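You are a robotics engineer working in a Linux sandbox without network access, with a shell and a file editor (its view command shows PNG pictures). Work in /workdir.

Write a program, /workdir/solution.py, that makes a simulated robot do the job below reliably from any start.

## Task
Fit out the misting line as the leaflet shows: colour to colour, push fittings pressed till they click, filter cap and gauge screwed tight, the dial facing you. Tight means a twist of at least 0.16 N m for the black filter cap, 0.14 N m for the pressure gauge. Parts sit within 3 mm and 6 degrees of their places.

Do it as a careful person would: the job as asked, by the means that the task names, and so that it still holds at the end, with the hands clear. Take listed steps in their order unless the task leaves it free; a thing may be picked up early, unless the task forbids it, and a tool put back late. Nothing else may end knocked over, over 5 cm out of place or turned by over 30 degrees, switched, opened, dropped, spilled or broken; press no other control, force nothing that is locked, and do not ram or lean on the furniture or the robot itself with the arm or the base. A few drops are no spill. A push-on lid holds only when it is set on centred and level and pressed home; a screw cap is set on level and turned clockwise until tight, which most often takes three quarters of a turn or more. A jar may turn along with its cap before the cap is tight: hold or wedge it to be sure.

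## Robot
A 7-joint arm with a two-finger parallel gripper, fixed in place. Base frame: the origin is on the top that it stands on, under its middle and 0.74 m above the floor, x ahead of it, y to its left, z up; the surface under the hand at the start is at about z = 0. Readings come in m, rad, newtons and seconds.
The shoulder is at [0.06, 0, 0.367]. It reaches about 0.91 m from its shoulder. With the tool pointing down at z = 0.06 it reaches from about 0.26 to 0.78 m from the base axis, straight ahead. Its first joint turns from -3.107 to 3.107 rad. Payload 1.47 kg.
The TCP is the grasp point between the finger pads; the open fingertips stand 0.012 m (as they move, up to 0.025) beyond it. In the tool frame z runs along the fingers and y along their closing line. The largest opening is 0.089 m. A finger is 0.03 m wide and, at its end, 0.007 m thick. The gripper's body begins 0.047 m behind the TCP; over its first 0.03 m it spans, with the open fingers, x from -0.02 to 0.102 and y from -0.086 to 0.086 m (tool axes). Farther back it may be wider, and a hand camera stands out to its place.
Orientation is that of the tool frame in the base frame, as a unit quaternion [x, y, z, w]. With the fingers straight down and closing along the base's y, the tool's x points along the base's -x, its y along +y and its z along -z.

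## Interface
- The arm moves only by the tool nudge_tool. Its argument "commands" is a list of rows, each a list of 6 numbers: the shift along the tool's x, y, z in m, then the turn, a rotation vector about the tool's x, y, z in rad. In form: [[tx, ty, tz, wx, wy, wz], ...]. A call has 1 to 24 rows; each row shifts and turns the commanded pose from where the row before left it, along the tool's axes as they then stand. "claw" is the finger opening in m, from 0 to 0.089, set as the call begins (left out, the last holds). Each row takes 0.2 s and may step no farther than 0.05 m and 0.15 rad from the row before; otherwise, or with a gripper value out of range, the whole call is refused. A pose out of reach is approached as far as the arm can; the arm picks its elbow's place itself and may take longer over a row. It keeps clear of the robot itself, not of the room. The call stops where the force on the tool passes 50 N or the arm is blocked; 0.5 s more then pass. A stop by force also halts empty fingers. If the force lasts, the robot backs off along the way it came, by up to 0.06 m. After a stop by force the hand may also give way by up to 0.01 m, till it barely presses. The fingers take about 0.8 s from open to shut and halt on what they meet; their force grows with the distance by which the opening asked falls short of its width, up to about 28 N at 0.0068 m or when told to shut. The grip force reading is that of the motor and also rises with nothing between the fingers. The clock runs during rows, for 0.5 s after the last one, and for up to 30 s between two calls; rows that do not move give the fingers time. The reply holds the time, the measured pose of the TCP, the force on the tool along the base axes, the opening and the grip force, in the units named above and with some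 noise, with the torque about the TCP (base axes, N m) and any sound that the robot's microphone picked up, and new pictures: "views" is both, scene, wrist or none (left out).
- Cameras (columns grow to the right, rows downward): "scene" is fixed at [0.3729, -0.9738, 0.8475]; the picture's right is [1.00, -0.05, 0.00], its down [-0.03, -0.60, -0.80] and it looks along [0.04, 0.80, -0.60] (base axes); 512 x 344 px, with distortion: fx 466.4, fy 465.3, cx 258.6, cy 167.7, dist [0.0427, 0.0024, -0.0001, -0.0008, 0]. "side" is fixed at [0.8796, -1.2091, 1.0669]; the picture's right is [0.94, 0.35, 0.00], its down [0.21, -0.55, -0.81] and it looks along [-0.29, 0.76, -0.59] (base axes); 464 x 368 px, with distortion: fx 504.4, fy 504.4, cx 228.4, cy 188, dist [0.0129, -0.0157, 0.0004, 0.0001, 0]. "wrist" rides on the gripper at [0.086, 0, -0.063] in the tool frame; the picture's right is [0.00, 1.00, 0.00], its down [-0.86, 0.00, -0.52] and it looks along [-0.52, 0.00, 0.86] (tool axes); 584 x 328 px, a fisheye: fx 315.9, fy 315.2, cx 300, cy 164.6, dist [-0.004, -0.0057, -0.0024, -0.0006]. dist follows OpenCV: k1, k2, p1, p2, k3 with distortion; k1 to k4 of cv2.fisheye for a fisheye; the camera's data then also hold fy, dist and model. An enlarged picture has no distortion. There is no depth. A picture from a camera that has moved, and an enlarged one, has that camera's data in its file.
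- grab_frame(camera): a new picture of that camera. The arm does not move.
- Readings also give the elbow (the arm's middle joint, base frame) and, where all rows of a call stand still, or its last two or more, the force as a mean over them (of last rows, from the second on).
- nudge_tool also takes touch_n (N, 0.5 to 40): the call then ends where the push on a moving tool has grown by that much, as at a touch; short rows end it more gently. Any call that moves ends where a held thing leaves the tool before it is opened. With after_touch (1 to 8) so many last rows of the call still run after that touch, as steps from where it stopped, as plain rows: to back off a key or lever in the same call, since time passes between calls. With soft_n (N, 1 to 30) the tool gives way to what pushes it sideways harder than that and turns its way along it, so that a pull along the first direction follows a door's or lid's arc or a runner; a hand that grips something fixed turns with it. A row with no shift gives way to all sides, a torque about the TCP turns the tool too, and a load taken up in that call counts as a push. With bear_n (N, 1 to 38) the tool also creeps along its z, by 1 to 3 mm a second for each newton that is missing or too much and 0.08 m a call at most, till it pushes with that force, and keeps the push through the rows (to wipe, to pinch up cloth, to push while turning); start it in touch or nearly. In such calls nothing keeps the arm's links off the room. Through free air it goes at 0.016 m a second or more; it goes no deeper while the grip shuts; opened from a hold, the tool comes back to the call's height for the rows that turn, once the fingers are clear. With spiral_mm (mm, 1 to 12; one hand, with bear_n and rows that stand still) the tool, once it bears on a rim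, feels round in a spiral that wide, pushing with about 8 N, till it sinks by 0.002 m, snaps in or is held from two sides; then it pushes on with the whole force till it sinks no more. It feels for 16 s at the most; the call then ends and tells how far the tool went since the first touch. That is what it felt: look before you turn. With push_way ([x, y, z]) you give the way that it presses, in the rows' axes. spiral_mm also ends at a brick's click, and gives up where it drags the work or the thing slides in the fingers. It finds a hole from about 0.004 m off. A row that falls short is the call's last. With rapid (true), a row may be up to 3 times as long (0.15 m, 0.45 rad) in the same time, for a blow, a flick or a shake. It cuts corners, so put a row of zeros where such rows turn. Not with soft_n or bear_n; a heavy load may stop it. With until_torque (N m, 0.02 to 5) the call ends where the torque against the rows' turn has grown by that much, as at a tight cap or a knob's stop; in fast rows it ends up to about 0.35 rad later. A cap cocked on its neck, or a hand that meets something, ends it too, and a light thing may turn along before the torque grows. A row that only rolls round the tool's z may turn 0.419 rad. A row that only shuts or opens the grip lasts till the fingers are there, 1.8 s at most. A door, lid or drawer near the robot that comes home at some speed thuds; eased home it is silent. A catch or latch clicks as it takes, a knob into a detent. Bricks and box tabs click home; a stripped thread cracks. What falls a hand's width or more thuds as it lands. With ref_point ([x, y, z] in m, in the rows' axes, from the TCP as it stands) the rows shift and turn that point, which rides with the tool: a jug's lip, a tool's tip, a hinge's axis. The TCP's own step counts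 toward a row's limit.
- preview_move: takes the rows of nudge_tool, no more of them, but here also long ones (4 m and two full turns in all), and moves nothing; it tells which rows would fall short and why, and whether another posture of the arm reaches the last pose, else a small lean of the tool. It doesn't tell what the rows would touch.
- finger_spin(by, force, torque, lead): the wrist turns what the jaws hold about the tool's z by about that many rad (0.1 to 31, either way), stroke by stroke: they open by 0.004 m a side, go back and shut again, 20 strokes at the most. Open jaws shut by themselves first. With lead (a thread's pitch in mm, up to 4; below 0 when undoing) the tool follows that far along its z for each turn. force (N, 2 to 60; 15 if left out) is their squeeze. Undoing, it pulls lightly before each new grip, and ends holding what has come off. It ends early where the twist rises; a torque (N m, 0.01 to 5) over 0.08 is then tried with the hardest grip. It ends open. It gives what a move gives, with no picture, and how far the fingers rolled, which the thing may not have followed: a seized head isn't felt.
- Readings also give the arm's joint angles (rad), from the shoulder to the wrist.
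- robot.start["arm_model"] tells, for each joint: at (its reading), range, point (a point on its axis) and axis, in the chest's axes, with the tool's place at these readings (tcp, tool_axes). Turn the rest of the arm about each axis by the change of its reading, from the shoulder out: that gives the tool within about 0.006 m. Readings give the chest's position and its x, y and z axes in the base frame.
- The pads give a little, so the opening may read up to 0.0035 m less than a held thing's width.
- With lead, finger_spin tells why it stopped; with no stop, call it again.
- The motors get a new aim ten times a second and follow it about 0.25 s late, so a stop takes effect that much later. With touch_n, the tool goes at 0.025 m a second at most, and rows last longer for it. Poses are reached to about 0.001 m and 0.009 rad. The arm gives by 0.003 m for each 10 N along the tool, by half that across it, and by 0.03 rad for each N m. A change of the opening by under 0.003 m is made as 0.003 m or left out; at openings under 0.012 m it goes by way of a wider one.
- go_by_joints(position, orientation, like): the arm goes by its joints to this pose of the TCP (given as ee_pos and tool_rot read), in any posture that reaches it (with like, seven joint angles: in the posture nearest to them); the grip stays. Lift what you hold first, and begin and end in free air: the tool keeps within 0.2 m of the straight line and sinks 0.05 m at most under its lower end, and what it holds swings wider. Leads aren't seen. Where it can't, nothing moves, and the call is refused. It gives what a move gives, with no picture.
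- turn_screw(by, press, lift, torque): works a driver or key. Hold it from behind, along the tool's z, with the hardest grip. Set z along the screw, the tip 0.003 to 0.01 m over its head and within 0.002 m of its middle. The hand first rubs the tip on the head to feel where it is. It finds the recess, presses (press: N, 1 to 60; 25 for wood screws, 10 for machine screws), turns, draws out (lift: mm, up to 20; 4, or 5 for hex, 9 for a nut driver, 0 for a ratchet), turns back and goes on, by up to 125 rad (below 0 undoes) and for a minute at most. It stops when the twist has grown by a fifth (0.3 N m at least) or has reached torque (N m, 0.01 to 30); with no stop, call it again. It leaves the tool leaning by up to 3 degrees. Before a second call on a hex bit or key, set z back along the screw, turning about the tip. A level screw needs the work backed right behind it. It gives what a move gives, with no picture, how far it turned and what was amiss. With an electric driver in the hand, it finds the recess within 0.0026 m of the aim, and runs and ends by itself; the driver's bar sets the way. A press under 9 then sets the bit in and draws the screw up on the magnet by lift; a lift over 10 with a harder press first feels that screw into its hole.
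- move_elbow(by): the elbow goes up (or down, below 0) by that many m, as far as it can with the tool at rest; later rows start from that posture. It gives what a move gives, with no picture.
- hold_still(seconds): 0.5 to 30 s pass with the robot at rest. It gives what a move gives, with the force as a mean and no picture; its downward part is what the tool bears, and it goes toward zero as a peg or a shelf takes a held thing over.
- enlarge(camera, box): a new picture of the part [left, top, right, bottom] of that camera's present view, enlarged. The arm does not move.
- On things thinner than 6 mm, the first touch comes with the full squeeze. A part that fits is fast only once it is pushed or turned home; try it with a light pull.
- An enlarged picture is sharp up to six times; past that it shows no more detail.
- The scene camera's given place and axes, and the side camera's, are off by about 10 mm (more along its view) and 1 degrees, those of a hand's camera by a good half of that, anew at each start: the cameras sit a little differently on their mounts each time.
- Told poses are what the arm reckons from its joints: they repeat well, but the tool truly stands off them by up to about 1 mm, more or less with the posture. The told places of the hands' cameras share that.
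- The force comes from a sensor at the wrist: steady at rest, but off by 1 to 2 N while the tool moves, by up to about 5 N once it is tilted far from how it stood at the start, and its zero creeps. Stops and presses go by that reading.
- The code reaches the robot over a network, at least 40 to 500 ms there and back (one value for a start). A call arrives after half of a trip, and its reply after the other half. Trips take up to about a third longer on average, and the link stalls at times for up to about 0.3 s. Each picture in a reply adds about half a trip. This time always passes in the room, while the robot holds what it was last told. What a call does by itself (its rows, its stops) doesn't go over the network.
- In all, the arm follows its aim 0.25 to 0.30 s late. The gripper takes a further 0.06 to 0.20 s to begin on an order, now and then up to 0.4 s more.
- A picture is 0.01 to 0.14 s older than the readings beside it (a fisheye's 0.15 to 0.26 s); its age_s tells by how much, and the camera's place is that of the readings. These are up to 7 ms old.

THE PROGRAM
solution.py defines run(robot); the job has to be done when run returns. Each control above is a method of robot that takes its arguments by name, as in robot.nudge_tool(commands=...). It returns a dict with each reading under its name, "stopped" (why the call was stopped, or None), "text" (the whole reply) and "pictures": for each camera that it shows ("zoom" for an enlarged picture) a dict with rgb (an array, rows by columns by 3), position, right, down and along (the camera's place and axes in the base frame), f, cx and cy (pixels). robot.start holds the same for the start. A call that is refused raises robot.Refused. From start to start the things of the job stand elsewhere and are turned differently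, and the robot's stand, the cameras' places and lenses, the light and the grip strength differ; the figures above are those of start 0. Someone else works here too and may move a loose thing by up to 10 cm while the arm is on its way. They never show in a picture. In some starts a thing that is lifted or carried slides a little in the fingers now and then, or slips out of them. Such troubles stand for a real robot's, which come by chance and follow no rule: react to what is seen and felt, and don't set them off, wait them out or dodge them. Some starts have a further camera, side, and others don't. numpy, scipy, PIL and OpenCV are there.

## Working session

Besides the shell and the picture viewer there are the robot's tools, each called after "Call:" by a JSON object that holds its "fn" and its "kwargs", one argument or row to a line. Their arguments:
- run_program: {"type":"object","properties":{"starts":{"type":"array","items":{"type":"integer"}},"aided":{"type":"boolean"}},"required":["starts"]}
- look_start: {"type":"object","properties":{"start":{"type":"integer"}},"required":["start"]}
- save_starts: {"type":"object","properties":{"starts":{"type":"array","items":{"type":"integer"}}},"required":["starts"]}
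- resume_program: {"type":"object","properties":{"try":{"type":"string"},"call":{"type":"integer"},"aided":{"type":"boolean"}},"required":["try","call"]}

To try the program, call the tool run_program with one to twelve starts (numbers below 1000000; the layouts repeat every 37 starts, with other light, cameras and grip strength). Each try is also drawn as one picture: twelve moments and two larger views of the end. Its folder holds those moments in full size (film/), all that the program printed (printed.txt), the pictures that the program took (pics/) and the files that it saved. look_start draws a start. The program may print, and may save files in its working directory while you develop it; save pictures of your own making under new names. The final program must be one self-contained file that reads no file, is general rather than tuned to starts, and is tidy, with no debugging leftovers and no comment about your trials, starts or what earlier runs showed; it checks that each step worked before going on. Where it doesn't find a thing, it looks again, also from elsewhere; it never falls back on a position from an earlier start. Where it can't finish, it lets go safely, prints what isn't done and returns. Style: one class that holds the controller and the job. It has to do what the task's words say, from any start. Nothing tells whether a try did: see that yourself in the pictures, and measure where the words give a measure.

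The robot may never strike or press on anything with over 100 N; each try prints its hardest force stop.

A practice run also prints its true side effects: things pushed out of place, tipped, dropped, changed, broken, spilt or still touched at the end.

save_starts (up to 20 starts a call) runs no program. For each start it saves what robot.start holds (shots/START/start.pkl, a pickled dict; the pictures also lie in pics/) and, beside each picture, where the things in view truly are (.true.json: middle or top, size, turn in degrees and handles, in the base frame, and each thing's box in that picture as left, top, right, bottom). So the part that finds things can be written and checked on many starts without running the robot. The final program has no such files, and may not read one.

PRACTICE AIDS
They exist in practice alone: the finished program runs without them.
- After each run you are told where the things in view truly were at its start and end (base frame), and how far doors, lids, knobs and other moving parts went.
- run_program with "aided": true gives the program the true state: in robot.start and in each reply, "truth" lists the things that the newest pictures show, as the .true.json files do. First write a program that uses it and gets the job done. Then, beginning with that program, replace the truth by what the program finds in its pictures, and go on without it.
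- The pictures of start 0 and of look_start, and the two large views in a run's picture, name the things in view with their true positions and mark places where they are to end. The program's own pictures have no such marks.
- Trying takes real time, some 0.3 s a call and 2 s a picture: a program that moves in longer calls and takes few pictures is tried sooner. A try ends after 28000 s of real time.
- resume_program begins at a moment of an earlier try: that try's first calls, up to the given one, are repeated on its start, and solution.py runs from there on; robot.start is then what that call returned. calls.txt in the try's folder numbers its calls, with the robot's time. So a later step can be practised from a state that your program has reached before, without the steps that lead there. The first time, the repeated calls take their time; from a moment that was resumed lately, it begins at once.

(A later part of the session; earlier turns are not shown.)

```bash
cd /workdir && cat src/e_robot.py src/f_grasps.py
```

```text
# ---------------------------------------------------------------- the robot

FULL_OPENING = 0.089
JOINT_POINTS = np.array([[60, 0, 367], [60, 0, 367], [60, 0, 660], [112.5, 0, 660], [35, 0, 1002.5], [35, 0, 1002.5],
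                         [-41, 0, 1099.5], [-41, 0, 1249.3]]) * MM
JOINT_RANGES = np.array([[-3.05, 3.05], [-2.02, 2.05], [-3.05, 3.05], [-0.05, 3.15], [-3.05, 3.05], [-1.65, 3.1],
                         [-3.05, 3.05]])
# Balls round the links of the upright arm: the joint that carries it, middle and radius in mm.
ARM_BALLS = np.array([
    (1, 60, 0, 367, 68), (1, 60, 80, 367, 60), (1, 60, 70, 450, 62), (1, 60, 0, 510, 56), (2, 70, 0, 590, 56),
    (2, 112, 0, 660, 60), (3, 112, -70, 660, 55), (3, 55, -60, 710, 55), (3, 35, -5, 780, 52), (4, 35, 0, 840, 48),
    (4, 35, -25, 895, 48), (4, 35, -45, 950, 46), (4, 35, -60, 1002, 46), (5, 35, 25, 1002, 52), (5, -41, 0, 970, 46),
    (5, -5, 0, 1005, 48), (5, -41, 0, 1040, 44), (6, -41, 0, 1085, 44)])
HAND_BALLS = np.array([(0, 0, -110, 52), (0, 0, -55, 52), (0, 0, 0, 35), (92, 0, -76, 24)])
STAND = [block((-125, -125, 0), (145, 215, 100)), lathe([(100, 0, "any"), (100, 66, "any"), (430, 66, "any"),
                                                         (430, 0, "any")], shift(0.06, 0, 0), 20)]
POST = [block((-125, 145, 100), (-65, 205, 1000), step=100)]
MOUNT = pose(np.c_[[0, 1, 0], [-0.8556, 0, -0.5177], [-0.5177, 0, 0.8556]], (0.0855, 0, -0.063))


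def knuckle_swing(opening):
    return np.arcsin((35.465 - (88.9 - opening / MM) / 2) / 55)


def finger_tip(opening):
    """How far the fingertips stand beyond the TCP."""
    return (55 * np.cos(knuckle_swing(opening)) - 30) * MM


@lru_cache(None)
def hand_shape(opening_mm):
    """The hand in the tool frame; the finger ends come first."""
    half, tip = opening_mm / 2, finger_tip(opening_mm * MM) / MM
    swing = knuckle_swing(opening_mm * MM)
    shape = [block((-15.5, s * half, tip - 21), (15.5, s * (half + 7), tip), step=4) for s in (1, -1)]
    for s in (1, -1):
        knuckle = shift(0, s * 0.035, -0.091) @ turn(-s * swing * EAST)
        shape += [block((-15.5, s * half, tip - 40), (15.5, s * (half + 14), tip - 21), step=6),
                  block((-16, s * half, tip - 55), (16, s * (half + 22), tip - 39), step=7),
                  block((-16, s * (half + 5), tip - 69), (16, s * (half + 33), tip - 52), step=8),
                  block((-7, s * -6, 0), (7, s * 24, 48), frame=knuckle)]
    return shape + [
        block((-24, -53, -80), (24, 53, -47)), block((-32, -53, -115), (32, 53, -80), step=14),
        block((-39, -50, -150), (39, 50, -115), step=14), block((-61, -22, -130), (-36, 22, -73), step=14),
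        block((-14, -14, -30), (14, 14, 0), frame=MOUNT), block((-7, 0, -28), (7, 85, -12), frame=MOUNT)]


@lru_cache(None)
def hand_points(opening_mm):
    """Points on the hand, and the margin that each keeps for the coarseness of the model."""
    ends, rest = hull_points(hand_shape(opening_mm)[:2]), hull_points(hand_shape(opening_mm)[2:])
    return np.vstack([ends, rest]), np.r_[np.zeros(len(ends)), 4 * MM * ramp(rest[:, 2], 0, -0.06)]


def hand_gaps(frames, opening, obstacles, reach=0.015):
    """How far the hand, at each of frames, keeps off the obstacles."""
    points, margins = hand_points(round(opening / MM))
    return (distance(obstacles, carry_each(frames, points), reach + 4 * MM) - margins).min(1)


def link_frames(joints):
    """For rows of joint angles: the turn and the joint point of every link, then those of the tool."""
    rot, point = np.tile(np.eye(3), (len(joints), 1, 1)), np.tile(JOINT_POINTS[0], (len(joints), 1))
    rots, points = [], []
    for j, angle in enumerate(joints.T[..., None]):
        a, b = ((0, 1), (2, 0))[j % 2]
        cos, sin, first, second, rot = np.cos(angle), np.sin(angle), rot[..., a], rot[..., b], rot.copy()
        rot[..., a], rot[..., b] = cos * first + sin * second, cos * second - sin * first
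        rots.append(rot)
        points.append(point)
        point = point + rot @ (JOINT_POINTS[j + 1] - JOINT_POINTS[j])
    return np.stack(rots + [rot * [-1, -1, 1]], 1), np.stack(points + [point], 1)


def tool_frames(joints):
    rots, points = link_frames(np.atleast_2d(joints))
    frames = np.tile(np.eye(4), (len(rots), 1, 1))
    frames[:, :3, :3], frames[:, :3, 3] = rots[:, -1], points[:, -1]
    return frames


def jacobians(rots, points):
    axes = np.stack([rots[:, j, :, 2 - j % 2] for j in range(7)], 1)
    return np.concatenate([np.cross(axes, points[:, -1:] - points[:, :-1]), axes], 2).transpose(0, 2, 1)


def arm_balls(rots, points):
    link = ARM_BALLS[:, 0]
    return points[:, link] + np.einsum("nbij,bj->nbi", rots[:, link], ARM_BALLS[:, 1:4] * MM - JOINT_POINTS[link])


def solve_joints(frames, joints, rounds=30, relax=1.0):
    """Joint angles that bring the tool to frames, starting from joints, and what each misses by."""
    joints, scale = np.array(joints, float), np.repeat([1, 0.3], 3)
    for left in range(rounds, -1, -1):
        rots, points = link_frames(joints)
        spin = Rotation.from_matrix(frames[:, :3, :3] @ rots[:, -1].transpose(0, 2, 1)).as_rotvec()
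        error = np.c_[frames[:, :3, 3] - points[:, -1], spin] * scale
        if not left:
            return joints, np.linalg.norm(error, axis=1)
        jacobian = jacobians(rots, points) * scale[:, None]
        drift = np.clip(joints, *(JOINT_RANGES.T + [[0.4], [-0.4]])) - joints
        drift[:, 2] -= 0.1 * joints[:, 2]
        drift *= 0.5 * relax * (left > 6)
        push = np.linalg.solve(jacobian @ jacobian.transpose(0, 2, 1) + 1e-4 * np.eye(6),
                               error[..., None] - jacobian @ drift[..., None])
        step = drift + (jacobian.transpose(0, 2, 1) @ push)[..., 0]
        joints += step / np.maximum(1, 2 * abs(step).max(1, keepdims=True))
        if relax:
            joints[:, ::2] = wrap(joints[:, ::2])
        joints[:, 1::2] = np.clip(joints[:, 1::2], *JOINT_RANGES[1::2].T)


def moved_joints(joints, frames):
    """Joint angles at frames that lie near the tool's pose at joints, without a change of posture."""
    return solve_joints(frames, np.broadcast_to(joints, (len(frames), 7)), 12, 0)


def arm_gaps(joints, obstacles):
    """How far the arm's links keep off the obstacles, the bench, the robot's stand and the robot itself."""
    rots, points = link_frames(joints)
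    balls, radii = arm_balls(rots, points), ARM_BALLS[:, 4] * MM
    hand = HAND_BALLS[:, :3] * MM @ rots[:, -1].transpose(0, 2, 1) + points[:, -1:]
    room = np.minimum(distance(obstacles + STAND, balls[:, 8:], 0.12), balls[:, 8:, 2]) - radii[8:]
    post = distance(POST, balls, 0.12) - radii - 0.015
    wrist = np.linalg.norm(balls[:, 11:, None] - balls[:, None, :5], axis=3) - radii[11:, None] - radii[:5]
    folded = np.linalg.norm(hand[:, :, None] - balls[:, None, :12], axis=3) - HAND_BALLS[:, 3:] * MM - radii[:12]
    return np.min([gaps.reshape(len(joints), -1).min(1) for gaps in (room, post, wrist, folded)], axis=0)


def joint_margins(joints):
    """How far the joints are from their limits; the elbow may come a little nearer than the others."""
    return np.minimum(joints - JOINT_RANGES[:, 0], JOINT_RANGES[:, 1] - joints) + [0, 0, 0, 0.04, 0, 0, 0]


def strain(joints, obstacles):
    """The cost of postures: near joint limits, stretched out, twisted or close to something."""
    margins, gaps = joint_margins(joints), arm_gaps(joints, obstacles)
    cost = (ramp(margins, 0.5, 0.1).sum(1) + 1.5 * ramp(gaps, 0.05, 0.01) + ramp(joints[:, 3], 0.8, 0.3)
            + ramp(joints[:, 1], -0.7, -1.3) + 0.15 * abs(joints[:, 2]) + 0.1 * abs(joints[:, 4]))
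    return np.where((margins.min(1) > 0.12) & (gaps > 0.01) & (joints[:, 3] > 0.3), cost, np.inf)


def postures(frames, obstacles, now, hover=0.0):
    """The best joint angles for each of frames and their cost, infinite if none allow the tool to rise by hover."""
    seeds = np.array([(-0.7 * swing, 0.2, swing, 1.9, roll, 1, 0)
                      for swing in (-0.8, 0, 0.8) for roll in (-1.5, 0, 1.5, 3)]
                     + [(1.85 * side, -0.5, -1.55 * side, 2.8, 2.2 * side, -0.6, 0) for side in (1, -1)])
    wrists = carry_each(frames, -0.25 * UP[None])[:, 0]
    seeds = seeds + np.arctan2(wrists[:, 1], wrists[:, 0] - JOINT_POINTS[0, 0])[:, None, None] * np.eye(7)[0]
    seeds = np.concatenate([seeds, np.broadcast_to(now, (len(frames), 1, 7))], 1)
    targets = np.repeat(frames, seeds.shape[1], 0)
    joints, miss = solve_joints(targets, seeds.reshape(-1, 7))
    cost = np.where(miss < 1e-3, strain(joints, obstacles) + 0.1 * abs(joints - now).sum(1), np.inf)
    usable = np.flatnonzero(np.isfinite(cost))
    if hover and len(usable):
        above, miss = solve_joints(shift(0, 0, hover) @ targets[usable], joints[usable], 6, 0)
        cost[usable[(miss > 1e-3) | np.isinf(strain(above, obstacles))]] = np.inf
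    best = cost.reshape(len(frames), -1).argmin(1) + np.arange(len(frames)) * seeds.shape[1]
    return joints[best], cost[best]


# ---------------------------------------------------------------- grasps

PITCHES = np.radians(np.arange(-165, 181, 15))
BENCH = [block((-2000, -2000, -100), (2000, 2000, 0), step=2000)]


def pinches(name):
    """Ways to pinch a part: closing direction, middle and half length of the line of touch, width, cost."""
    ways = []
    for low, high, radius, cost in PARTS[name].bands:
        touch = 8 * EAST if low == high else (high - low) / 2 * UP
        ways.append((NORTH, (low + high) / 2 * UP * MM, touch * MM, 2 * radius * MM, cost))
    if name == "gauge":
        ways += [(np.array([0, np.cos(a), np.sin(a)]), middle_of(name), 8 * MM * EAST, 44 * MM, 0.5)
                 for a in (-0.8, -0.4, 0.4, 0.8)]
    if length_of(name) < 0.072:
        ways.append((UP, length_of(name) / 2 * UP, 4 * MM * EAST, length_of(name), 0.8))
    return ways


@lru_cache(None)
def grasps_of(name):
    """Tool poses in the part's frame at which the pads hold it and the hand touches it nowhere else."""
    found = []
    for way, (closing, middle, touch, width, cost) in enumerate(pinches(name)):
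        tip, line = finger_tip(width), middle + np.linspace(-1, 1, 17)[:, None] * touch
        points, margins = hand_points(round(width / MM))
        for index, pitch in enumerate(PITCHES):
            base = pose(pos=middle) @ turn(pitch * closing) @ pose(np.c_[-EAST, closing, np.cross(closing, EAST)])
            for side, depth in itertools.product((0, -4, 4, -8, 8, -11, 11), (3, 4.5, 6, 8, 10, 13)):
                frame = base @ shift(side * MM, 0, depth * MM - tip)
                local = carry(inverse(frame), line)
                inside = np.minimum(15 * MM - abs(local[:, 0]), tip - local[:, 2])
                held = np.mean(inside > 1.5 * MM) * 2 * np.linalg.norm(touch)
                if held > 5 * MM and inside.max() > 3.5 * MM and (
                        distance(SHAPES[name], carry(frame, points), 5 * MM) - margins).min() > -0.7 * MM:
                    price = cost + ramp(held, 0.013, 0.004) + 0.6 * ramp(inside.mean(), 0.008, 0.001) + 0.01 * abs(side)
                    found += [SimpleNamespace(frame=frame, width=width, opening=min(width + slack, FULL_OPENING),
                                              cost=price + extra, family=way * len(PITCHES) + index)
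                              for slack, extra in ((14 * MM, 0), (7 * MM, 0.5), (4 * MM, 1.3))]
    return sorted(found, key=lambda grasp: grasp.cost)


def like(name, frame, other):
    """A part's pose, turned about the part's own axis to match another one if that makes no difference."""
    return frame if name == "gauge" else aimed(frame[:3, 2], other[:3, 0], frame[:3, 3])


def spun(frame):
    """A pose turned every way about its axis, at no cost."""
    return [(frame @ turn(roll * UP), 0) for roll in np.arange(24) * np.pi / 12]


def twins(name, frame):
    """Poses in which a resting part looks the same, each with the cost of gripping it that way."""
    axis = frame[:3, 2]
    if name == "gauge":
        return [(frame @ turn(roll * UP), 0) for roll in (0, np.pi)]
    if abs(axis[2]) > 0.7:
        return spun(frame)
    return [(aimed(axis, UP, frame[:3, 3]) @ turn((roll + lean) * UP), 2 * abs(lean))
            for roll in (0, np.pi) for lean in (0, -0.25, 0.25, -0.5, 0.5)]


def stances(name, grasps, poses, obstacles, supports, now, hover):
    """What each grasp costs at each of a part's poses, which come with costs of their own.

    The table holds lower bounds from the arm's postures. Its function best(g) also weighs how close
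    the hand comes to things, and gives the least cost of grasp g and the index of that pose.
    """
    frames = np.array([frame for frame, _ in poses]) @ np.array([grasp.frame for grasp in grasps])[:, None]
    corners = np.array([[(x, side * (grasp.width / 2 + 7 * MM), finger_tip(grasp.width))
                         for x in (-15.5 * MM, 15.5 * MM) for side in (1, -1)] for grasp in grasps])
    low = np.einsum("gpj,gcj->gpc", frames[:, :, 2, :3], corners).min(2) + frames[:, :, 2, 3]
    usable = (low > 1.3 * MM) & (frames[:, :, 2, 3] - 0.15 * frames[:, :, 2, 2] > 0.06) & (frames[:, :, 2, 2] < 0.15)
    bounds, joints = np.full(usable.shape, np.inf), np.zeros(usable.shape + (7,))
    rows, columns = np.nonzero(usable)
    if len(rows):
        families = np.array([grasp.family for grasp in grasps])
        _, first, group = np.unique(families[rows] * len(poses) + columns, return_index=True, return_inverse=True)
        samples = frames[rows[first], columns[first]]
        angles, cost = postures(samples, obstacles, now, hover)
        cost += 0.6 * np.arccos(np.clip(-samples[:, 2, 2], -1, 1)) ** 2 + 0.3 * ramp(samples[:, 2, 0], 0, -1)
        bounds[rows, columns], joints[rows, columns] = cost[group], angles[group]
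        bounds += [cost for _, cost in poses]

    @lru_cache(None)
    def best(g):
        least = (np.inf, None)
        for p in np.argsort(bounds[g]):
            if bounds[g, p] >= least[0] - 0.1:
                break
            cost = bounds[g, p] + crowding(frames[g, p], grasps[g], obstacles + STAND, supports,
                                           placed(SHAPES[name], poses[p][0]))
            least = (cost, p) if cost < least[0] else least
        return least

    return SimpleNamespace(bounds=bounds, frames=frames, joints=joints, best=best)


def crowding(frame, grasp, obstacles, supports, own):
    """The cost of how close the hand comes to obstacles as it comes down to frame and shuts.

    The supports of the part, and its own solids, may be passed closely.
    """
    frames = np.array([shift(0, 0, height) @ frame for height in (0, 0.008, 0.02, 0.035)])
    if min(hand_gaps(frames[:1], opening, supports, 2 * MM)[0] for opening in (grasp.opening, grasp.width)) < 1.2 * MM:
        return np.inf
    gap = min(hand_gaps(frames[:1], grasp.width, obstacles)[0], hand_gaps(frames, grasp.opening, obstacles).min())
    if gap < MM or hand_gaps(frames[1:], grasp.opening, own, 2 * MM).min() < 0:
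        return np.inf
    return 0.5 * ramp(gap, 0.015, 0.005) + 1.5 * ramp(gap, 0.005, 0.001)


def cheapest(grasps, *tables, patience=150):
    """The grasp that costs least over the tables, as far as patience goes after the first: its cost and index."""
    bounds = np.array([grasp.cost for grasp in grasps]) + sum(table.bounds.min(1) for table in tables)
    least = (np.inf, None)
    for g in np.argsort(bounds):
        patience -= least[1] is not None
        if bounds[g] >= least[0] - 0.1 or patience < 0:
            break
        cost = grasps[g].cost
        for table in tables:
            cost += table.best(g)[0] if cost < least[0] else 0
        least = (cost, g) if cost < least[0] else least
    return least


def sweeps(body, obstacles):
    """Ways to slide the points of body into the open with the shut fingertips: tool poses, strokes and costs."""
    tips, middle, found = hull_points(hand_shape(0)[:2]), (body.min(0) + body.max(0)) / 2 * [1, 1, 0], []
    leans = [0 * UP] + [lean * heading(side) for lean in (0.4, 0.8) for side in spaced(0, 2 * np.pi, 1.1)]
    heights = (body[:, 2].min() + 2.5 * MM, max(body[:, 2].max() - 0.012, BOARD[0].bounds[1, 2] + 1.5 * MM))
    for angle in spaced(0, 2 * np.pi, 0.4):
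        ahead = heading(angle)
        room = distance(obstacles, body + np.linspace(0.005, 0.06, 12)[:, None, None] * ahead, 0.04).min(1)
        for height, lean, quarter in itertools.product(heights, leans, range(4)) if room.min() > -1.5 * MM else ():
            frame = aimed(lean - UP, heading(angle + quarter * np.pi / 2))
            points = carry(frame, tips)
            low = points[points[:, 2] < points[:, 2].min() + 6 * MM]
            foot = np.r_[low[:, :2].mean(0), low[:, 2].min()]
            back = ((body[body[:, 2] > height] - middle) @ ahead).min() - ((low - foot) @ ahead).max() - 3 * MM
            frame = shift(middle + back * ahead + height * UP - foot) @ frame
            moves = [0 * UP, 0.02 * UP, 0.03 * ahead, 0.06 * ahead]
            gap = hand_gaps(np.array([shift(move) @ frame for move in moves]), 0, obstacles).min()
            if gap > MM and np.ptp(low[low[:, 2] < foot[2] + 2 * MM], axis=0).max() > 0.01:
                cost = 6 * ramp(room[-1], 0.04, 0) + ramp(gap, 0.008, 0) + np.linalg.norm(lean) + 100 * height
                found.append((frame, 0.06 * ahead, cost))
    return [np.array([option[k] for option in found]) for k in range(3)]
```

```bash
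cd /workdir && sed -n 1,480p src/g_fitter.py
```

```text
# ---------------------------------------------------------------- the job

HOVER, WIDE = 0.05, 0.064
TIGHT = 0.3
STILL = [0.0] * 6
SURVEY = [0.06 * EAST + 0.42 * heading(angle) for angle in (0.7, 0, -0.7)]
# Where the camera looks for loose parts, in the line's frame, and from how high.
LOOKOUTS = [(x, y, height) for height in (0.5, 0.35) for y in (0.05, -0.17) for x in (-0.25, 0.25, 0)]
# For calibration: the first of three ports in view, from how far, at what lean and from which side.
SIGHTINGS = [(3, 0.5, 0, 0), (0, 0.22, 0, 0), (2, 0.26, 0.5, 0), (4, 0.26, 0.6, -np.pi / 2), (0, 0.26, 0.6, np.pi / 2),
             (2, 0.26, 0.6, np.pi), (3, 0.22, 0, np.pi), (3, 0.5, 0, np.pi)]
# How far a thing may be off its guessed pose: three shifts and three turns.
LEVEL = [3 * MM, 3 * MM, 0, 0, 0, 0]
UPRIGHT = [2 * MM, 2 * MM, 0.7 * MM, 0, 0, 0]
RESTING = [3 * MM, 3 * MM, 0.3 * MM, 0.01, 0.01, 0.2]
LEANING = [3 * MM, 3 * MM, 3 * MM, 0.12, 0.12, 0.2]
STANDING = [2 * MM, 2 * MM, MM, 0.02, 0.02, 0.2]
PINCHED = [2 * MM, 0.5 * MM, 2 * MM, 0.02, 0.08, 0.02]


def slab(height):
    return [block((-2000, -2000, 0), (2000, 2000, height / MM), step=2000)]


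def floats(values):
    return [float(value) for value in values]


class Fitter:
    """Drives the robot, keeps what is known of the bench and fits the parts. Mishaps are RuntimeErrors."""

    def __init__(self, robot):
        self.robot = robot
        self.held, self.clicks = None, 0
        self.read(robot.start)
        self.idle = self.wrench
        self.lens = make_view(robot.start["pictures"]["wrist"])
        self.mount = inverse(self.tool) @ self.lens.told
        self.correction, self.balance = np.eye(4), 1
        self.line = self.leaflet = None
        self.fixed, self.board, self.holder = [], [], []
        self.unseen = slab(0.28)
        self.places = {}
        self.fitted = []
        self.last_seen, self.mishaps, self.tried_grasps, self.wound = None, 0, [], False
        self.stroke, self.dial_allowance = 0.0, 0.0
        self.chance = np.random.default_rng(0)

    def things(self, *without):
        """The solids of all that is known to stand on the bench, but for the named parts."""
        return self.fixed + self.board + self.holder + self.solids(set(self.places) - set(without))

    def solids(self, names):
        return [solid for name in sorted(names) for solid in placed(SHAPES[name], self.places[name])]

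    def note_line(self, line):
        self.line, self.board = line, placed(BOARD, line)
        self.fixed = placed(PIPE + CLAMPS + SURROUNDS, line) + placed(LEAFLET, self.leaflet)
        self.places.update({name: line @ shift(x * MM, 0, 0) for name, x in PORTS.items()})

    # ------------------------------------------------------------ moving

    def read(self, reply):
        self.tool = pose(Rotation.from_quat(reply["tool_rot"]).as_matrix(), reply["ee_pos"])
        self.joints, self.opening = np.array(reply["joint angles"]), reply["opening"]
        self.wrench = np.r_[reply.get("mean force", reply["wrist_force"]), reply["ft_torque"]]
        self.allowed = reply.get("joints allow a turn about the tool's z of", (2 * np.pi, -2 * np.pi))
        self.short = any(key.startswith("out of reach") for key in reply)
        self.clicks += any(sound in str(reply.get("heard")) for sound in ("snap", "click"))
        if self.held and self.opening < 2 * MM:
            self.held, self.last_seen = None, self.tool[:3, 3]
            raise RuntimeError("it has slipped out of the fingers")
        return reply["stopped"]

    def nudge(self, rows, **options):
        return self.read(self.robot.nudge_tool(commands=[floats(row) for row in rows], **options))

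    def claw(self, opening):
        for _ in range(3):
            if not self.nudge([STILL], claw=float(opening)) and self.opening > opening - 3.5 * MM:
                return

    def glide(self, target, pace=0.03, **options):
        """Move in a straight line, by pace each row; returns why the move was stopped, if it was."""
        step = twist(inverse(self.tool) @ target)
        count = int(max(np.linalg.norm(step[:3]) / pace, np.linalg.norm(step[3:]) / 0.12)) + 1
        rows = [np.r_[step[:3] @ turn(step[3:] * k / count)[:3, :3], step[3:]] / count for k in range(count)] + [STILL]
        for first in range(0, len(rows), 24):
            stopped = self.nudge(rows[first:first + 24], **options)
            if stopped:
                return stopped

    def approach(self, target, point=np.zeros(3), gain=1.0, **options):
        """Move through free air to bring a point of the tool to where target puts it. Returns what it misses by."""
        miss = carry(target, point) - carry(self.tool, point)
        # A joint overshoots whenever it reverses, so the slightest turns are left out.
        aligned = np.linalg.norm(twist(inverse(self.tool) @ target)[3:]) < 0.012
        if self.glide(shift(gain * miss) @ self.tool if aligned else target, **options):
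            raise RuntimeError("the hand met something")
        return np.linalg.norm(carry(target, point) - carry(self.tool, point))

    def settle(self, target, within=0.6 * MM, **options):
        miss = np.linalg.norm(target[:3, 3] - self.tool[:3, 3])
        for _ in range(3):
            miss = self.approach(target, gain=0.5 if miss < 1.5 * MM else 1, **options)
            if miss < within:
                return
        if miss > within + 2 * MM:
            raise RuntimeError("a pose is out of reach")

    def rise(self, height, **options):
        return self.glide(shift(0, 0, height) @ self.tool, **options)

    def gaps(self, joints, obstacles):
        """How far the arm, the hand and its load keep off things in each of these postures."""
        points = hand_points(round(min(self.opening, FULL_OPENING) / MM))[0][::3]
        if self.held:
            points = np.vstack([points, carry(self.held.frame, hull_points(SHAPES[self.held.name])[::9])])
        hand = distance(obstacles + STAND + POST + BENCH, carry_each(tool_frames(joints), points), 0.03)
        return np.minimum(hand.min(1), arm_gaps(joints, obstacles) + 0.01)

    def overhead(self, frame, joints):
        """The lowest pose straight above frame from which the arm can swing clear of loose things, and its joints."""
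        frames = np.array([shift(0, 0, height) @ frame for height in np.arange(0, 0.27, 0.02)])
        angles, miss = moved_joints(joints, frames)
        things = self.things() + self.unseen
        reached = np.logical_and.accumulate(np.r_[True, ((miss < 1e-3) & np.isfinite(strain(angles, things)))[1:]])
        clear = self.gaps(angles[reached], things + slab(0.125)) > 0.022
        index = clear.argmax() if clear.any() else reached.sum() - 1
        return frames[index], angles[index]

    def route(self, first, last, detour):
        """Postures between which the joints can run evenly with nothing in the way."""
        for height in (0.125, 0.07, 0.0):
            things = self.things() + self.unseen + slab(height)
            need = min(0.02, self.gaps(np.array([first, last]), things).min() - 0.003)
            for attempt in range(detour, 150 if need > 0.008 or not height else 0):
                vias = first + np.linspace(0, 1, 2 + min(attempt, 1 + attempt % 2))[1:-1, None] * (last - first)
                if attempt % 4 == 3:
                    vias = np.array([first, last])
                    vias[:, [1, 3]] += self.chance.uniform(0, min(attempt / 40, 1)) * ([0, 1.5] - vias[:, [1, 3]])
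                elif attempt:
                    vias += self.chance.normal(0, min(attempt / 100, 0.7), vias.shape)
                    raised = shift(0, 0, self.chance.uniform(0, 0.25)) @ tool_frames(vias)
                    vias = np.clip(solve_joints(raised, vias, 4, 0)[0], *(JOINT_RANGES.T + [[0.15], [-0.15]]))
                path = np.vstack([first, vias, last])
                if all(self.gaps(np.vstack([np.linspace(a, b, 2 + int(abs(b - a).max() / pitch))
                                            for a, b in zip(path, path[1:])]), things).min() > need
                       for pitch in (0.4, 0.05)):
                    return path
        raise RuntimeError("no free way for the arm")

    def travel(self, frame, joints):
        """Rise, swing over to above frame and come down to it."""
        above, _ = self.overhead(self.tool, self.joints)
        if above[2, 3] > self.tool[2, 3] + MM and self.glide(above):
            raise RuntimeError("the hand is caught")
        last = self.overhead(frame, joints)[1]
        for detour in (0, 20, 30, 40):
            path = self.route(self.joints, last, detour)
            try:
                for a, b in zip(path, path[1:]):
                    for angles in np.linspace(a, b, 2 + int(abs(b - a).max() / 0.8))[1:]:
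                        self.swing(angles)
            except self.robot.Refused:
                continue
            return self.settle(frame, 2 * MM)
        raise RuntimeError("the arm refuses the way")

    def swing(self, joints, splits=3):
        """Go to a posture by the joints, in shorter steps if the robot refuses."""
        frame = tool_frames(joints)[0]
        quaternion = Rotation.from_matrix(frame[:3, :3]).as_quat()
        try:
            reply = self.robot.go_by_joints(position=floats(frame[:3, 3]), orientation=floats(quaternion),
                                            like=floats(joints))
        except self.robot.Refused:
            if not splits:
                raise
            self.swing((self.joints + joints) / 2, splits - 1)
            return self.swing(joints, splits - 1)
        if self.read(reply):
            raise RuntimeError("the arm was stopped on its way")

    # ------------------------------------------------------------ looking

    def view_of(self, picture):
        view = make_view(picture, self.correction, self.balance)
        view.tool = view.told @ inverse(self.mount)
        view.hand = placed(hand_shape(round(min(self.opening, FULL_OPENING) / MM))[:-2], view.tool)
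        return view

    def wide(self):
        view = self.view_of(self.robot.grab_frame(camera="wrist")["pictures"]["wrist"])
        load = placed(SHAPES[self.held.name], view.tool @ self.held.frame) if self.held else []
        view.hidden = covered(view, view.hand + load)
        return view

    def lens_at(self, tool):
        return SimpleNamespace(**{**vars(self.lens), "frame": tool @ self.mount @ self.correction})

    def screens(self, view, *without):
        """The solids that may hide the named things in a view."""
        return self.things(*without) + view.hand + STAND

    def shown(self, name, view):
        """The share of a part that a view should show."""
        points = carry(self.places[name], hull_points(SHAPES[name])[::25])
        clear = in_sight(points, view.frame[:3, 3], self.screens(view, name))
        return np.mean(clear & framed(view, project(view, points), 10))

    def zoom(self, point, half):
        """An enlarged view of what lies within half of a point, or None if the camera doesn't see the point."""
        lens = self.lens_at(self.tool)
        pixel, size = project(lens, point), np.array(lens.rgb.shape[1::-1])
        if not framed(lens, pixel):
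            return None
        side = int(np.clip(2 * half * pixels_per_metre(lens, point), 80, size[1]))
        corner = np.clip(pixel - side / 2, 0, size - side).astype(int)
        box = [int(edge) for edge in (*corner, *(corner + side))]
        return self.view_of(self.robot.enlarge(camera="wrist", box=box)["pictures"]["zoom"])

    def look_at(self, point, reach, lean=0.0, sides=None, without=()):
        """Bring the camera to reach from a point, leaning from the vertical towards the best of sides."""
        sides = spaced(0, 2 * np.pi, 0.4) if sides is None else sides
        cameras = [aimed(-np.cos(lean) * UP - np.sin(lean) * heading(side), heading(side - np.pi / 2), point)
                   for side in sides]
        frames = np.array([camera @ shift(0, 0, -reach) @ inverse(self.mount) for camera in cameras])
        things = self.things() + self.unseen
        joints, cost = postures(frames, things, self.joints)
        cost += 0.04 * abs(joints - self.joints).sum(1)
        cost += [2 * ~in_sight(point[None] + 0.01 * UP, eye, self.things(*without) + STAND)[0]
                 for eye in (frames @ self.mount)[:, :3, 3]]
        cost[self.gaps(joints, things) < 0.025] = np.inf
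        for k in np.argsort(cost)[:min(3, np.isfinite(cost).sum())]:
            with suppress(RuntimeError):
                self.travel(frames[k], joints[k])
                return True
        return False

    def survey(self):
        """Find the line and the leaflet from high up."""
        views = []
        for point in sorted(SURVEY, key=lambda p: p[1] * -np.sign(self.tool[1, 3])) + [
                0.06 * EAST + r * heading(angle) for r in (0.5, 0.3) for angle in (-1.1, -0.35, 0.35, 1.1)]:
            if self.look_at(point, 0.55, sides=bearing(point - 0.06 * EAST) + np.array([0, np.pi])):
                views.append(self.wide())
            if len(views) >= len(SURVEY):
                self.balance = white_balance([view.rgb for view in views])
                for view in views:
                    view.balance, view.cache = self.balance, {}
                line = find_line(views)
                if line is not None:
                    self.leaflet, self.unseen = find_leaflet(views, line), slab(0.12)
                    return self.note_line(line)
        raise RuntimeError("the line is not to be seen")

    def calibrate(self):
        """Find how the camera truly sits on the hand, and the line's exact pose, by sighting the ports all round."""
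        shots, away = [], bearing(self.line[:3, 1])
        for first, reach, lean, side in SIGHTINGS:
            names = list(PORTS)[first:first + 3]
            middle = top_of(names[1], self.places[names[1]])
            if self.look_at(middle, reach, lean, away + side + np.linspace(-0.9, 0.9, 7), names):
                view = self.zoom(middle, 0.095)
                shots += [(view, name) for name in names]
        for radius in (0.016, 0.003):
            sightings = []
            for view, name in shots:
                view.frame = view.told @ self.correction
                fit = best_fit(SHAPES[name], [self.places[name]], view, self.screens(view, name), radius, LEVEL)
                if fit.merit > 0.55:
                    point = top_of(name, shift(PORTS[name] * MM, 0, 0))
                    sightings.append((view, point, project(view, top_of(name, fit.frame))))
            if len(sightings) < 9:
                raise RuntimeError("the ports are not to be made out")
            self.correction, line = camera_correction(sightings, self.line)
            self.note_line(line)

    def resting_fit(self, name, view, pixel, radius):
        """The best fit among all the ways in which a part can rest with its middle near a pixel."""
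        def amend(frame):
            spot, rest = project(view, carry(frame, middle)), frame
            for _ in range(3):
                move = on_level(view, spot, carry(rest, middle)[2]) - carry(frame, middle)
                rest = settled(name, shift(move * [1, 1, 0]) @ frame, self.board + self.holder)
            if distance(walls, carry(rest, hull_points(SHAPES[name])[::7]), MM).min() > -4 * MM:
                return rest

        middle, walls = middle_of(name), self.fixed + self.solids(list(PORTS) + self.fitted)
        guesses = [shift(on_level(view, pixel, carry(frame, middle)[2]) - carry(frame, middle)) @ frame
                   for frame in rest_poses(name)]
        spread = LEANING if name == "gauge" else RESTING
        return best_fit(SHAPES[name], guesses, view, walls + view.hand + STAND, radius, spread, amend=amend)

    def measure(self, name):
        """Correct a loose part's pose from an enlarged view. Returns the view, or None if the part isn't there."""
        frame = self.places[name]
        view = self.zoom(centre_of(name, frame), length_of(name) / 2 + 0.018)
        if view:
            fit = best_fit(SHAPES[name], [frame], view, self.screens(view, name), 0.008, RESTING)
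            if fit.merit < 0.82:
                rival = self.resting_fit(name, view, project(view, carry(frame, middle_of(name))), 0.014)
                fit = rival if rival.rank > fit.rank + 0.04 else fit
            if fit.merit > 0.5:
                self.places[name] = like(name, fit.frame, frame)
                return view

    def leans(self, name):
        """Whether a loose part may rest on something other than the bench."""
        frame = self.places[name]
        gap = distance(self.things(name), carry(frame, hull_points(SHAPES[name])[::3]), 2 * MM).min()
        return gap < 2 * MM and not in_holder(name, frame)

    def examine(self, name):
        """Measure a loose part from two sides, for it may lie askew."""
        views, sides = [], spaced(0, 2 * np.pi, 0.4)
        for _ in range(2):
            if self.look_at(centre_of(name, self.places[name]), 0.24, 0.45, sides, [name]):
                views.append(self.measure(name))
                sides = sides[np.cos(sides - bearing(-(self.tool @ self.mount)[:3, 2])) < 0.1]
        if views and not any(views):
            self.lose(name, "it is not where it was")
        if len(views) > 1 and all(views):
            frame, sights = self.places[name], [(view, self.screens(view, name)) for view in views]
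            fitted, _ = refine(SHAPES[name], frame, sights, LEANING, shift(centre_of(name, frame)))
            self.places[name] = like(name, fitted, frame)

    def lose(self, name, reason):
        """Forget where a part is, so that it will be looked for."""
        if name in self.fitted:
            self.fitted.remove(name)
        self.last_seen = centre_of(name, self.places.pop(name))
        raise RuntimeError(reason)

    def scan(self):
        """Forget loose parts that are gone and pick out those that are missing, in a wide view that is returned."""
        view = self.wide()
        loose = [name for name in PARTS if name not in self.fitted and not (self.held and self.held.name == name)]
        for name in [name for name in loose if name in self.places and self.shown(name, view) > 0.7]:
            if np.linalg.norm((self.places[name] - view.frame)[:3, 3]) < 0.33:
                score, _ = slide_search(SHAPES[name], self.places[name], view, self.screens(view, name), 3 * MM)
                if score < 0.45 and not self.measure(name):
                    del self.places[name]
        for paint in dict.fromkeys(PARTS[name].paint for name in loose if name not in self.places):
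            names = [name for name in loose if PARTS[name].paint == paint]
            pixels = spots(view, paint, 0.045 if paint == "black" else 0.022, self.explained(view))
            points = on_level(view, pixels, 0.02)
            near = (abs(carry(inverse(self.line), points)[:, :2]) < [0.6, 0.42]).all(1) & (points[:, 0] > -0.08)
            for pixel in pixels[near & framed(view, pixels, 12)][:len(names) + 2]:
                if any(name not in self.places for name in names) and not self.explained(view)[pixel[1], pixel[0]]:
                    self.identify(names, view, pixel)
        return view

    def explained(self, view):
        """The mask of the pixels that show known things other than wood."""
        solids = [solid for solid in self.things() if solid.section is not None or 0.03 < solid.bounds[1, 2] < 1]
        return covered(view, solids + STAND + POST) | view.hidden

    def identify(self, names, wide, pixel):
        """See which of the named parts shows at a pixel of a wide view, and note its pose."""
        point = on_level(wide, pixel, 0.02)
        view = self.zoom(point, 0.065)
        fits = {name: self.resting_fit(name, view, project(view, point), 0.025) for name in names if view}
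        name = max(fits, key=lambda name: fits[name].rank, default=None)
        if name and fits[name].merit > (0.75 if name in self.places else 0.55):
            self.places[name] = fits[name].frame
            self.note_holder()

    def note_holder(self):
        """The holder lies under the risers for as long as two of them stand in it."""
        standing = [(50 * MM * offset, self.places[name][:3, 3]) for offset, name in
                    ((-1, "green riser"), (0, "blue riser"), (1, "yellow riser"))
                    if name in self.places and name not in self.fitted and self.places[name][2, 2] > 0.9]
        if len(standing) > 1:
            (near, first), (far, last) = standing[0], standing[-1]
            if abs(np.linalg.norm(last - first) - (far - near)) < 6 * MM:
                self.holder = placed(HOLDER, level_pose(*first[:2], bearing(last - first)) @ shift(-near, 0, 0))

    def search(self, names, near=None):
        """Look from one place after another until the named parts are found. Returns whether they are."""
        points = [(carry(self.line, [x, y, 0]), height) for x, y, height in LOOKOUTS]
        for point, height in ([] if near is None else [(near * [1, 1, 0], 0.35)]) + points:
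            if self.look_at(point, height):
                self.scan()
            if all(name in self.places for name in names):
                return True
        return False

    # ------------------------------------------------------------ carrying

    def seat(self, name, above=0.0):
        return self.line @ shift(0, 0, above) @ PARTS[name].seat

    def bench_table(self, name, grasps, poses):
        return stances(name, grasps, poses, self.things(name), BENCH, self.joints, HOVER)

    def line_table(self, name, grasps, leeway=0.0):
        part = PARTS[name]
        return stances(name, grasps, spun(self.seat(name, part.rest + leeway)), self.things(name, part.base),
                       self.solids([part.base]), self.joints, part.travel + 0.02)

    def resting_places(self, name):
        """Some of the ways in which a part can rest on a free spot of the bench."""
        points = carry(self.line, [(x, y, 0.01) for x in spaced(-0.1, 0.4, 0.03) for y in spaced(-0.17, 0.14, 0.03)])
        room = distance(self.things(name) + STAND, points, 0.11) - 0.3 * abs(np.linalg.norm(points, axis=1) - 0.5)
        room += self.chance.uniform(0, 3 * MM * self.mishaps, len(points))
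        rests = rest_poses(name)
        rests = [frame for frame in rests if frame[2, 2] > 0.9 and frame[2, 3] < MM] + rests[::1 + len(rests) // 8]
        return [shift(points[room.argmax()] * [1, 1, 0]) @ frame for frame in rests]

    def layovers(self, name, onward):
        """Resting poses on a free spot of the bench, each with the cost of going on to the line from there."""
        grasps, poses = grasps_of(name), []
        for rest in self.resting_places(name):
            cost, _ = cheapest(grasps, self.bench_table(name, grasps, twins(name, rest)), onward, patience=10)
            poses += [(frame, min(cost, 15) + extra) for frame, extra in twins(name, rest)]
        return poses

    def fetch(self, name, direct=True):
        """Pick a part up; it is laid over on a free spot if it can't or shouldn't go straight to its place."""
        if name == "gauge" or self.mishaps or self.leans(name):
            self.examine(name)
        grasps = [SimpleNamespace(**{**vars(grasp), "cost": grasp.cost + self.tried_grasps.count(grasp.family)})
                  for grasp in grasps_of(name)]
        source, target = self.bench_table(name, grasps, twins(name, self.places[name])), self.line_table(name, grasps)
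        cost, g = cheapest(grasps, source, target) if direct else (np.inf, None)
        if cost > 6:
            poses = self.layovers(name, target)
            detour, h = cheapest(grasps, source, self.bench_table(name, grasps, poses))
            if g is None and h is None:
                detour, h = cheapest(grasps, source)
            if detour - 3 < cost:
                self.pick(name, grasps[h], source, h)
                return self.put_down(poses)
        if g is not None:
            return self.pick(name, grasps[g], source, g)
        if self.mishaps:
            self.sweep(name)
        raise RuntimeError("there is no room for the fingers")

    def pick_cost(self, name):
        grasps = grasps_of(name)
        return cheapest(grasps, self.bench_table(name, grasps, twins(name, self.places[name])), patience=20)[0]

    def boxed_in(self, name):
        """Whether a loose part will be much harder to get at once the parts before it are fitted."""
        places, earlier = self.places, itertools.takewhile(lambda other: other != name, PARTS)
        self.places = {**places, **{other: self.seat(other) @ turn(np.pi / 2 * UP) for other in earlier}}
        later = self.pick_cost(name)
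        self.places = places
        return later >= 5 and later >= self.pick_cost(name) + 1.5

    def sweep(self, name):
        """Slide a part out into the open with the shut fingertips."""
        things, frame = self.things(name) + STAND, self.places[name]
        frames, ways, cost = sweeps(carry(frame, hull_points(SHAPES[name])[::5]), things)
        if len(frames):
            joints, effort = postures(frames, things, self.joints, HOVER)
            k = np.argmin(cost + effort)
            if np.isfinite(effort[k]):
                self.travel(shift(0, 0, HOVER) @ frames[k], joints[k])
                self.claw(0)
                self.settle(frames[k], MM, touch_n=6)
                self.glide(shift(ways[k]) @ frames[k], touch_n=15)
                self.rise(HOVER, touch_n=8)
                self.lose(name, "it had to be slid out into the open")

    def pick(self, name, grasp, table, g):
        """Take a part with a planned grasp and lift it."""
        p = table.best(g)[1]
        relative = inverse(self.places[name]) @ table.frames[g, p]
        before, self.last_seen = self.places[name], centre_of(name, self.places[name])
        self.claw(grasp.opening)
        self.travel(shift(0, 0, HOVER) @ table.frames[g, p], table.joints[g, p])
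        view = self.scan()
        if name in self.places and self.shown(name, view) < 0.4:
            if not self.mishaps:
                raise RuntimeError("it is hidden from here and needs a closer look first")
        elif name in self.places and not self.measure(name):
```

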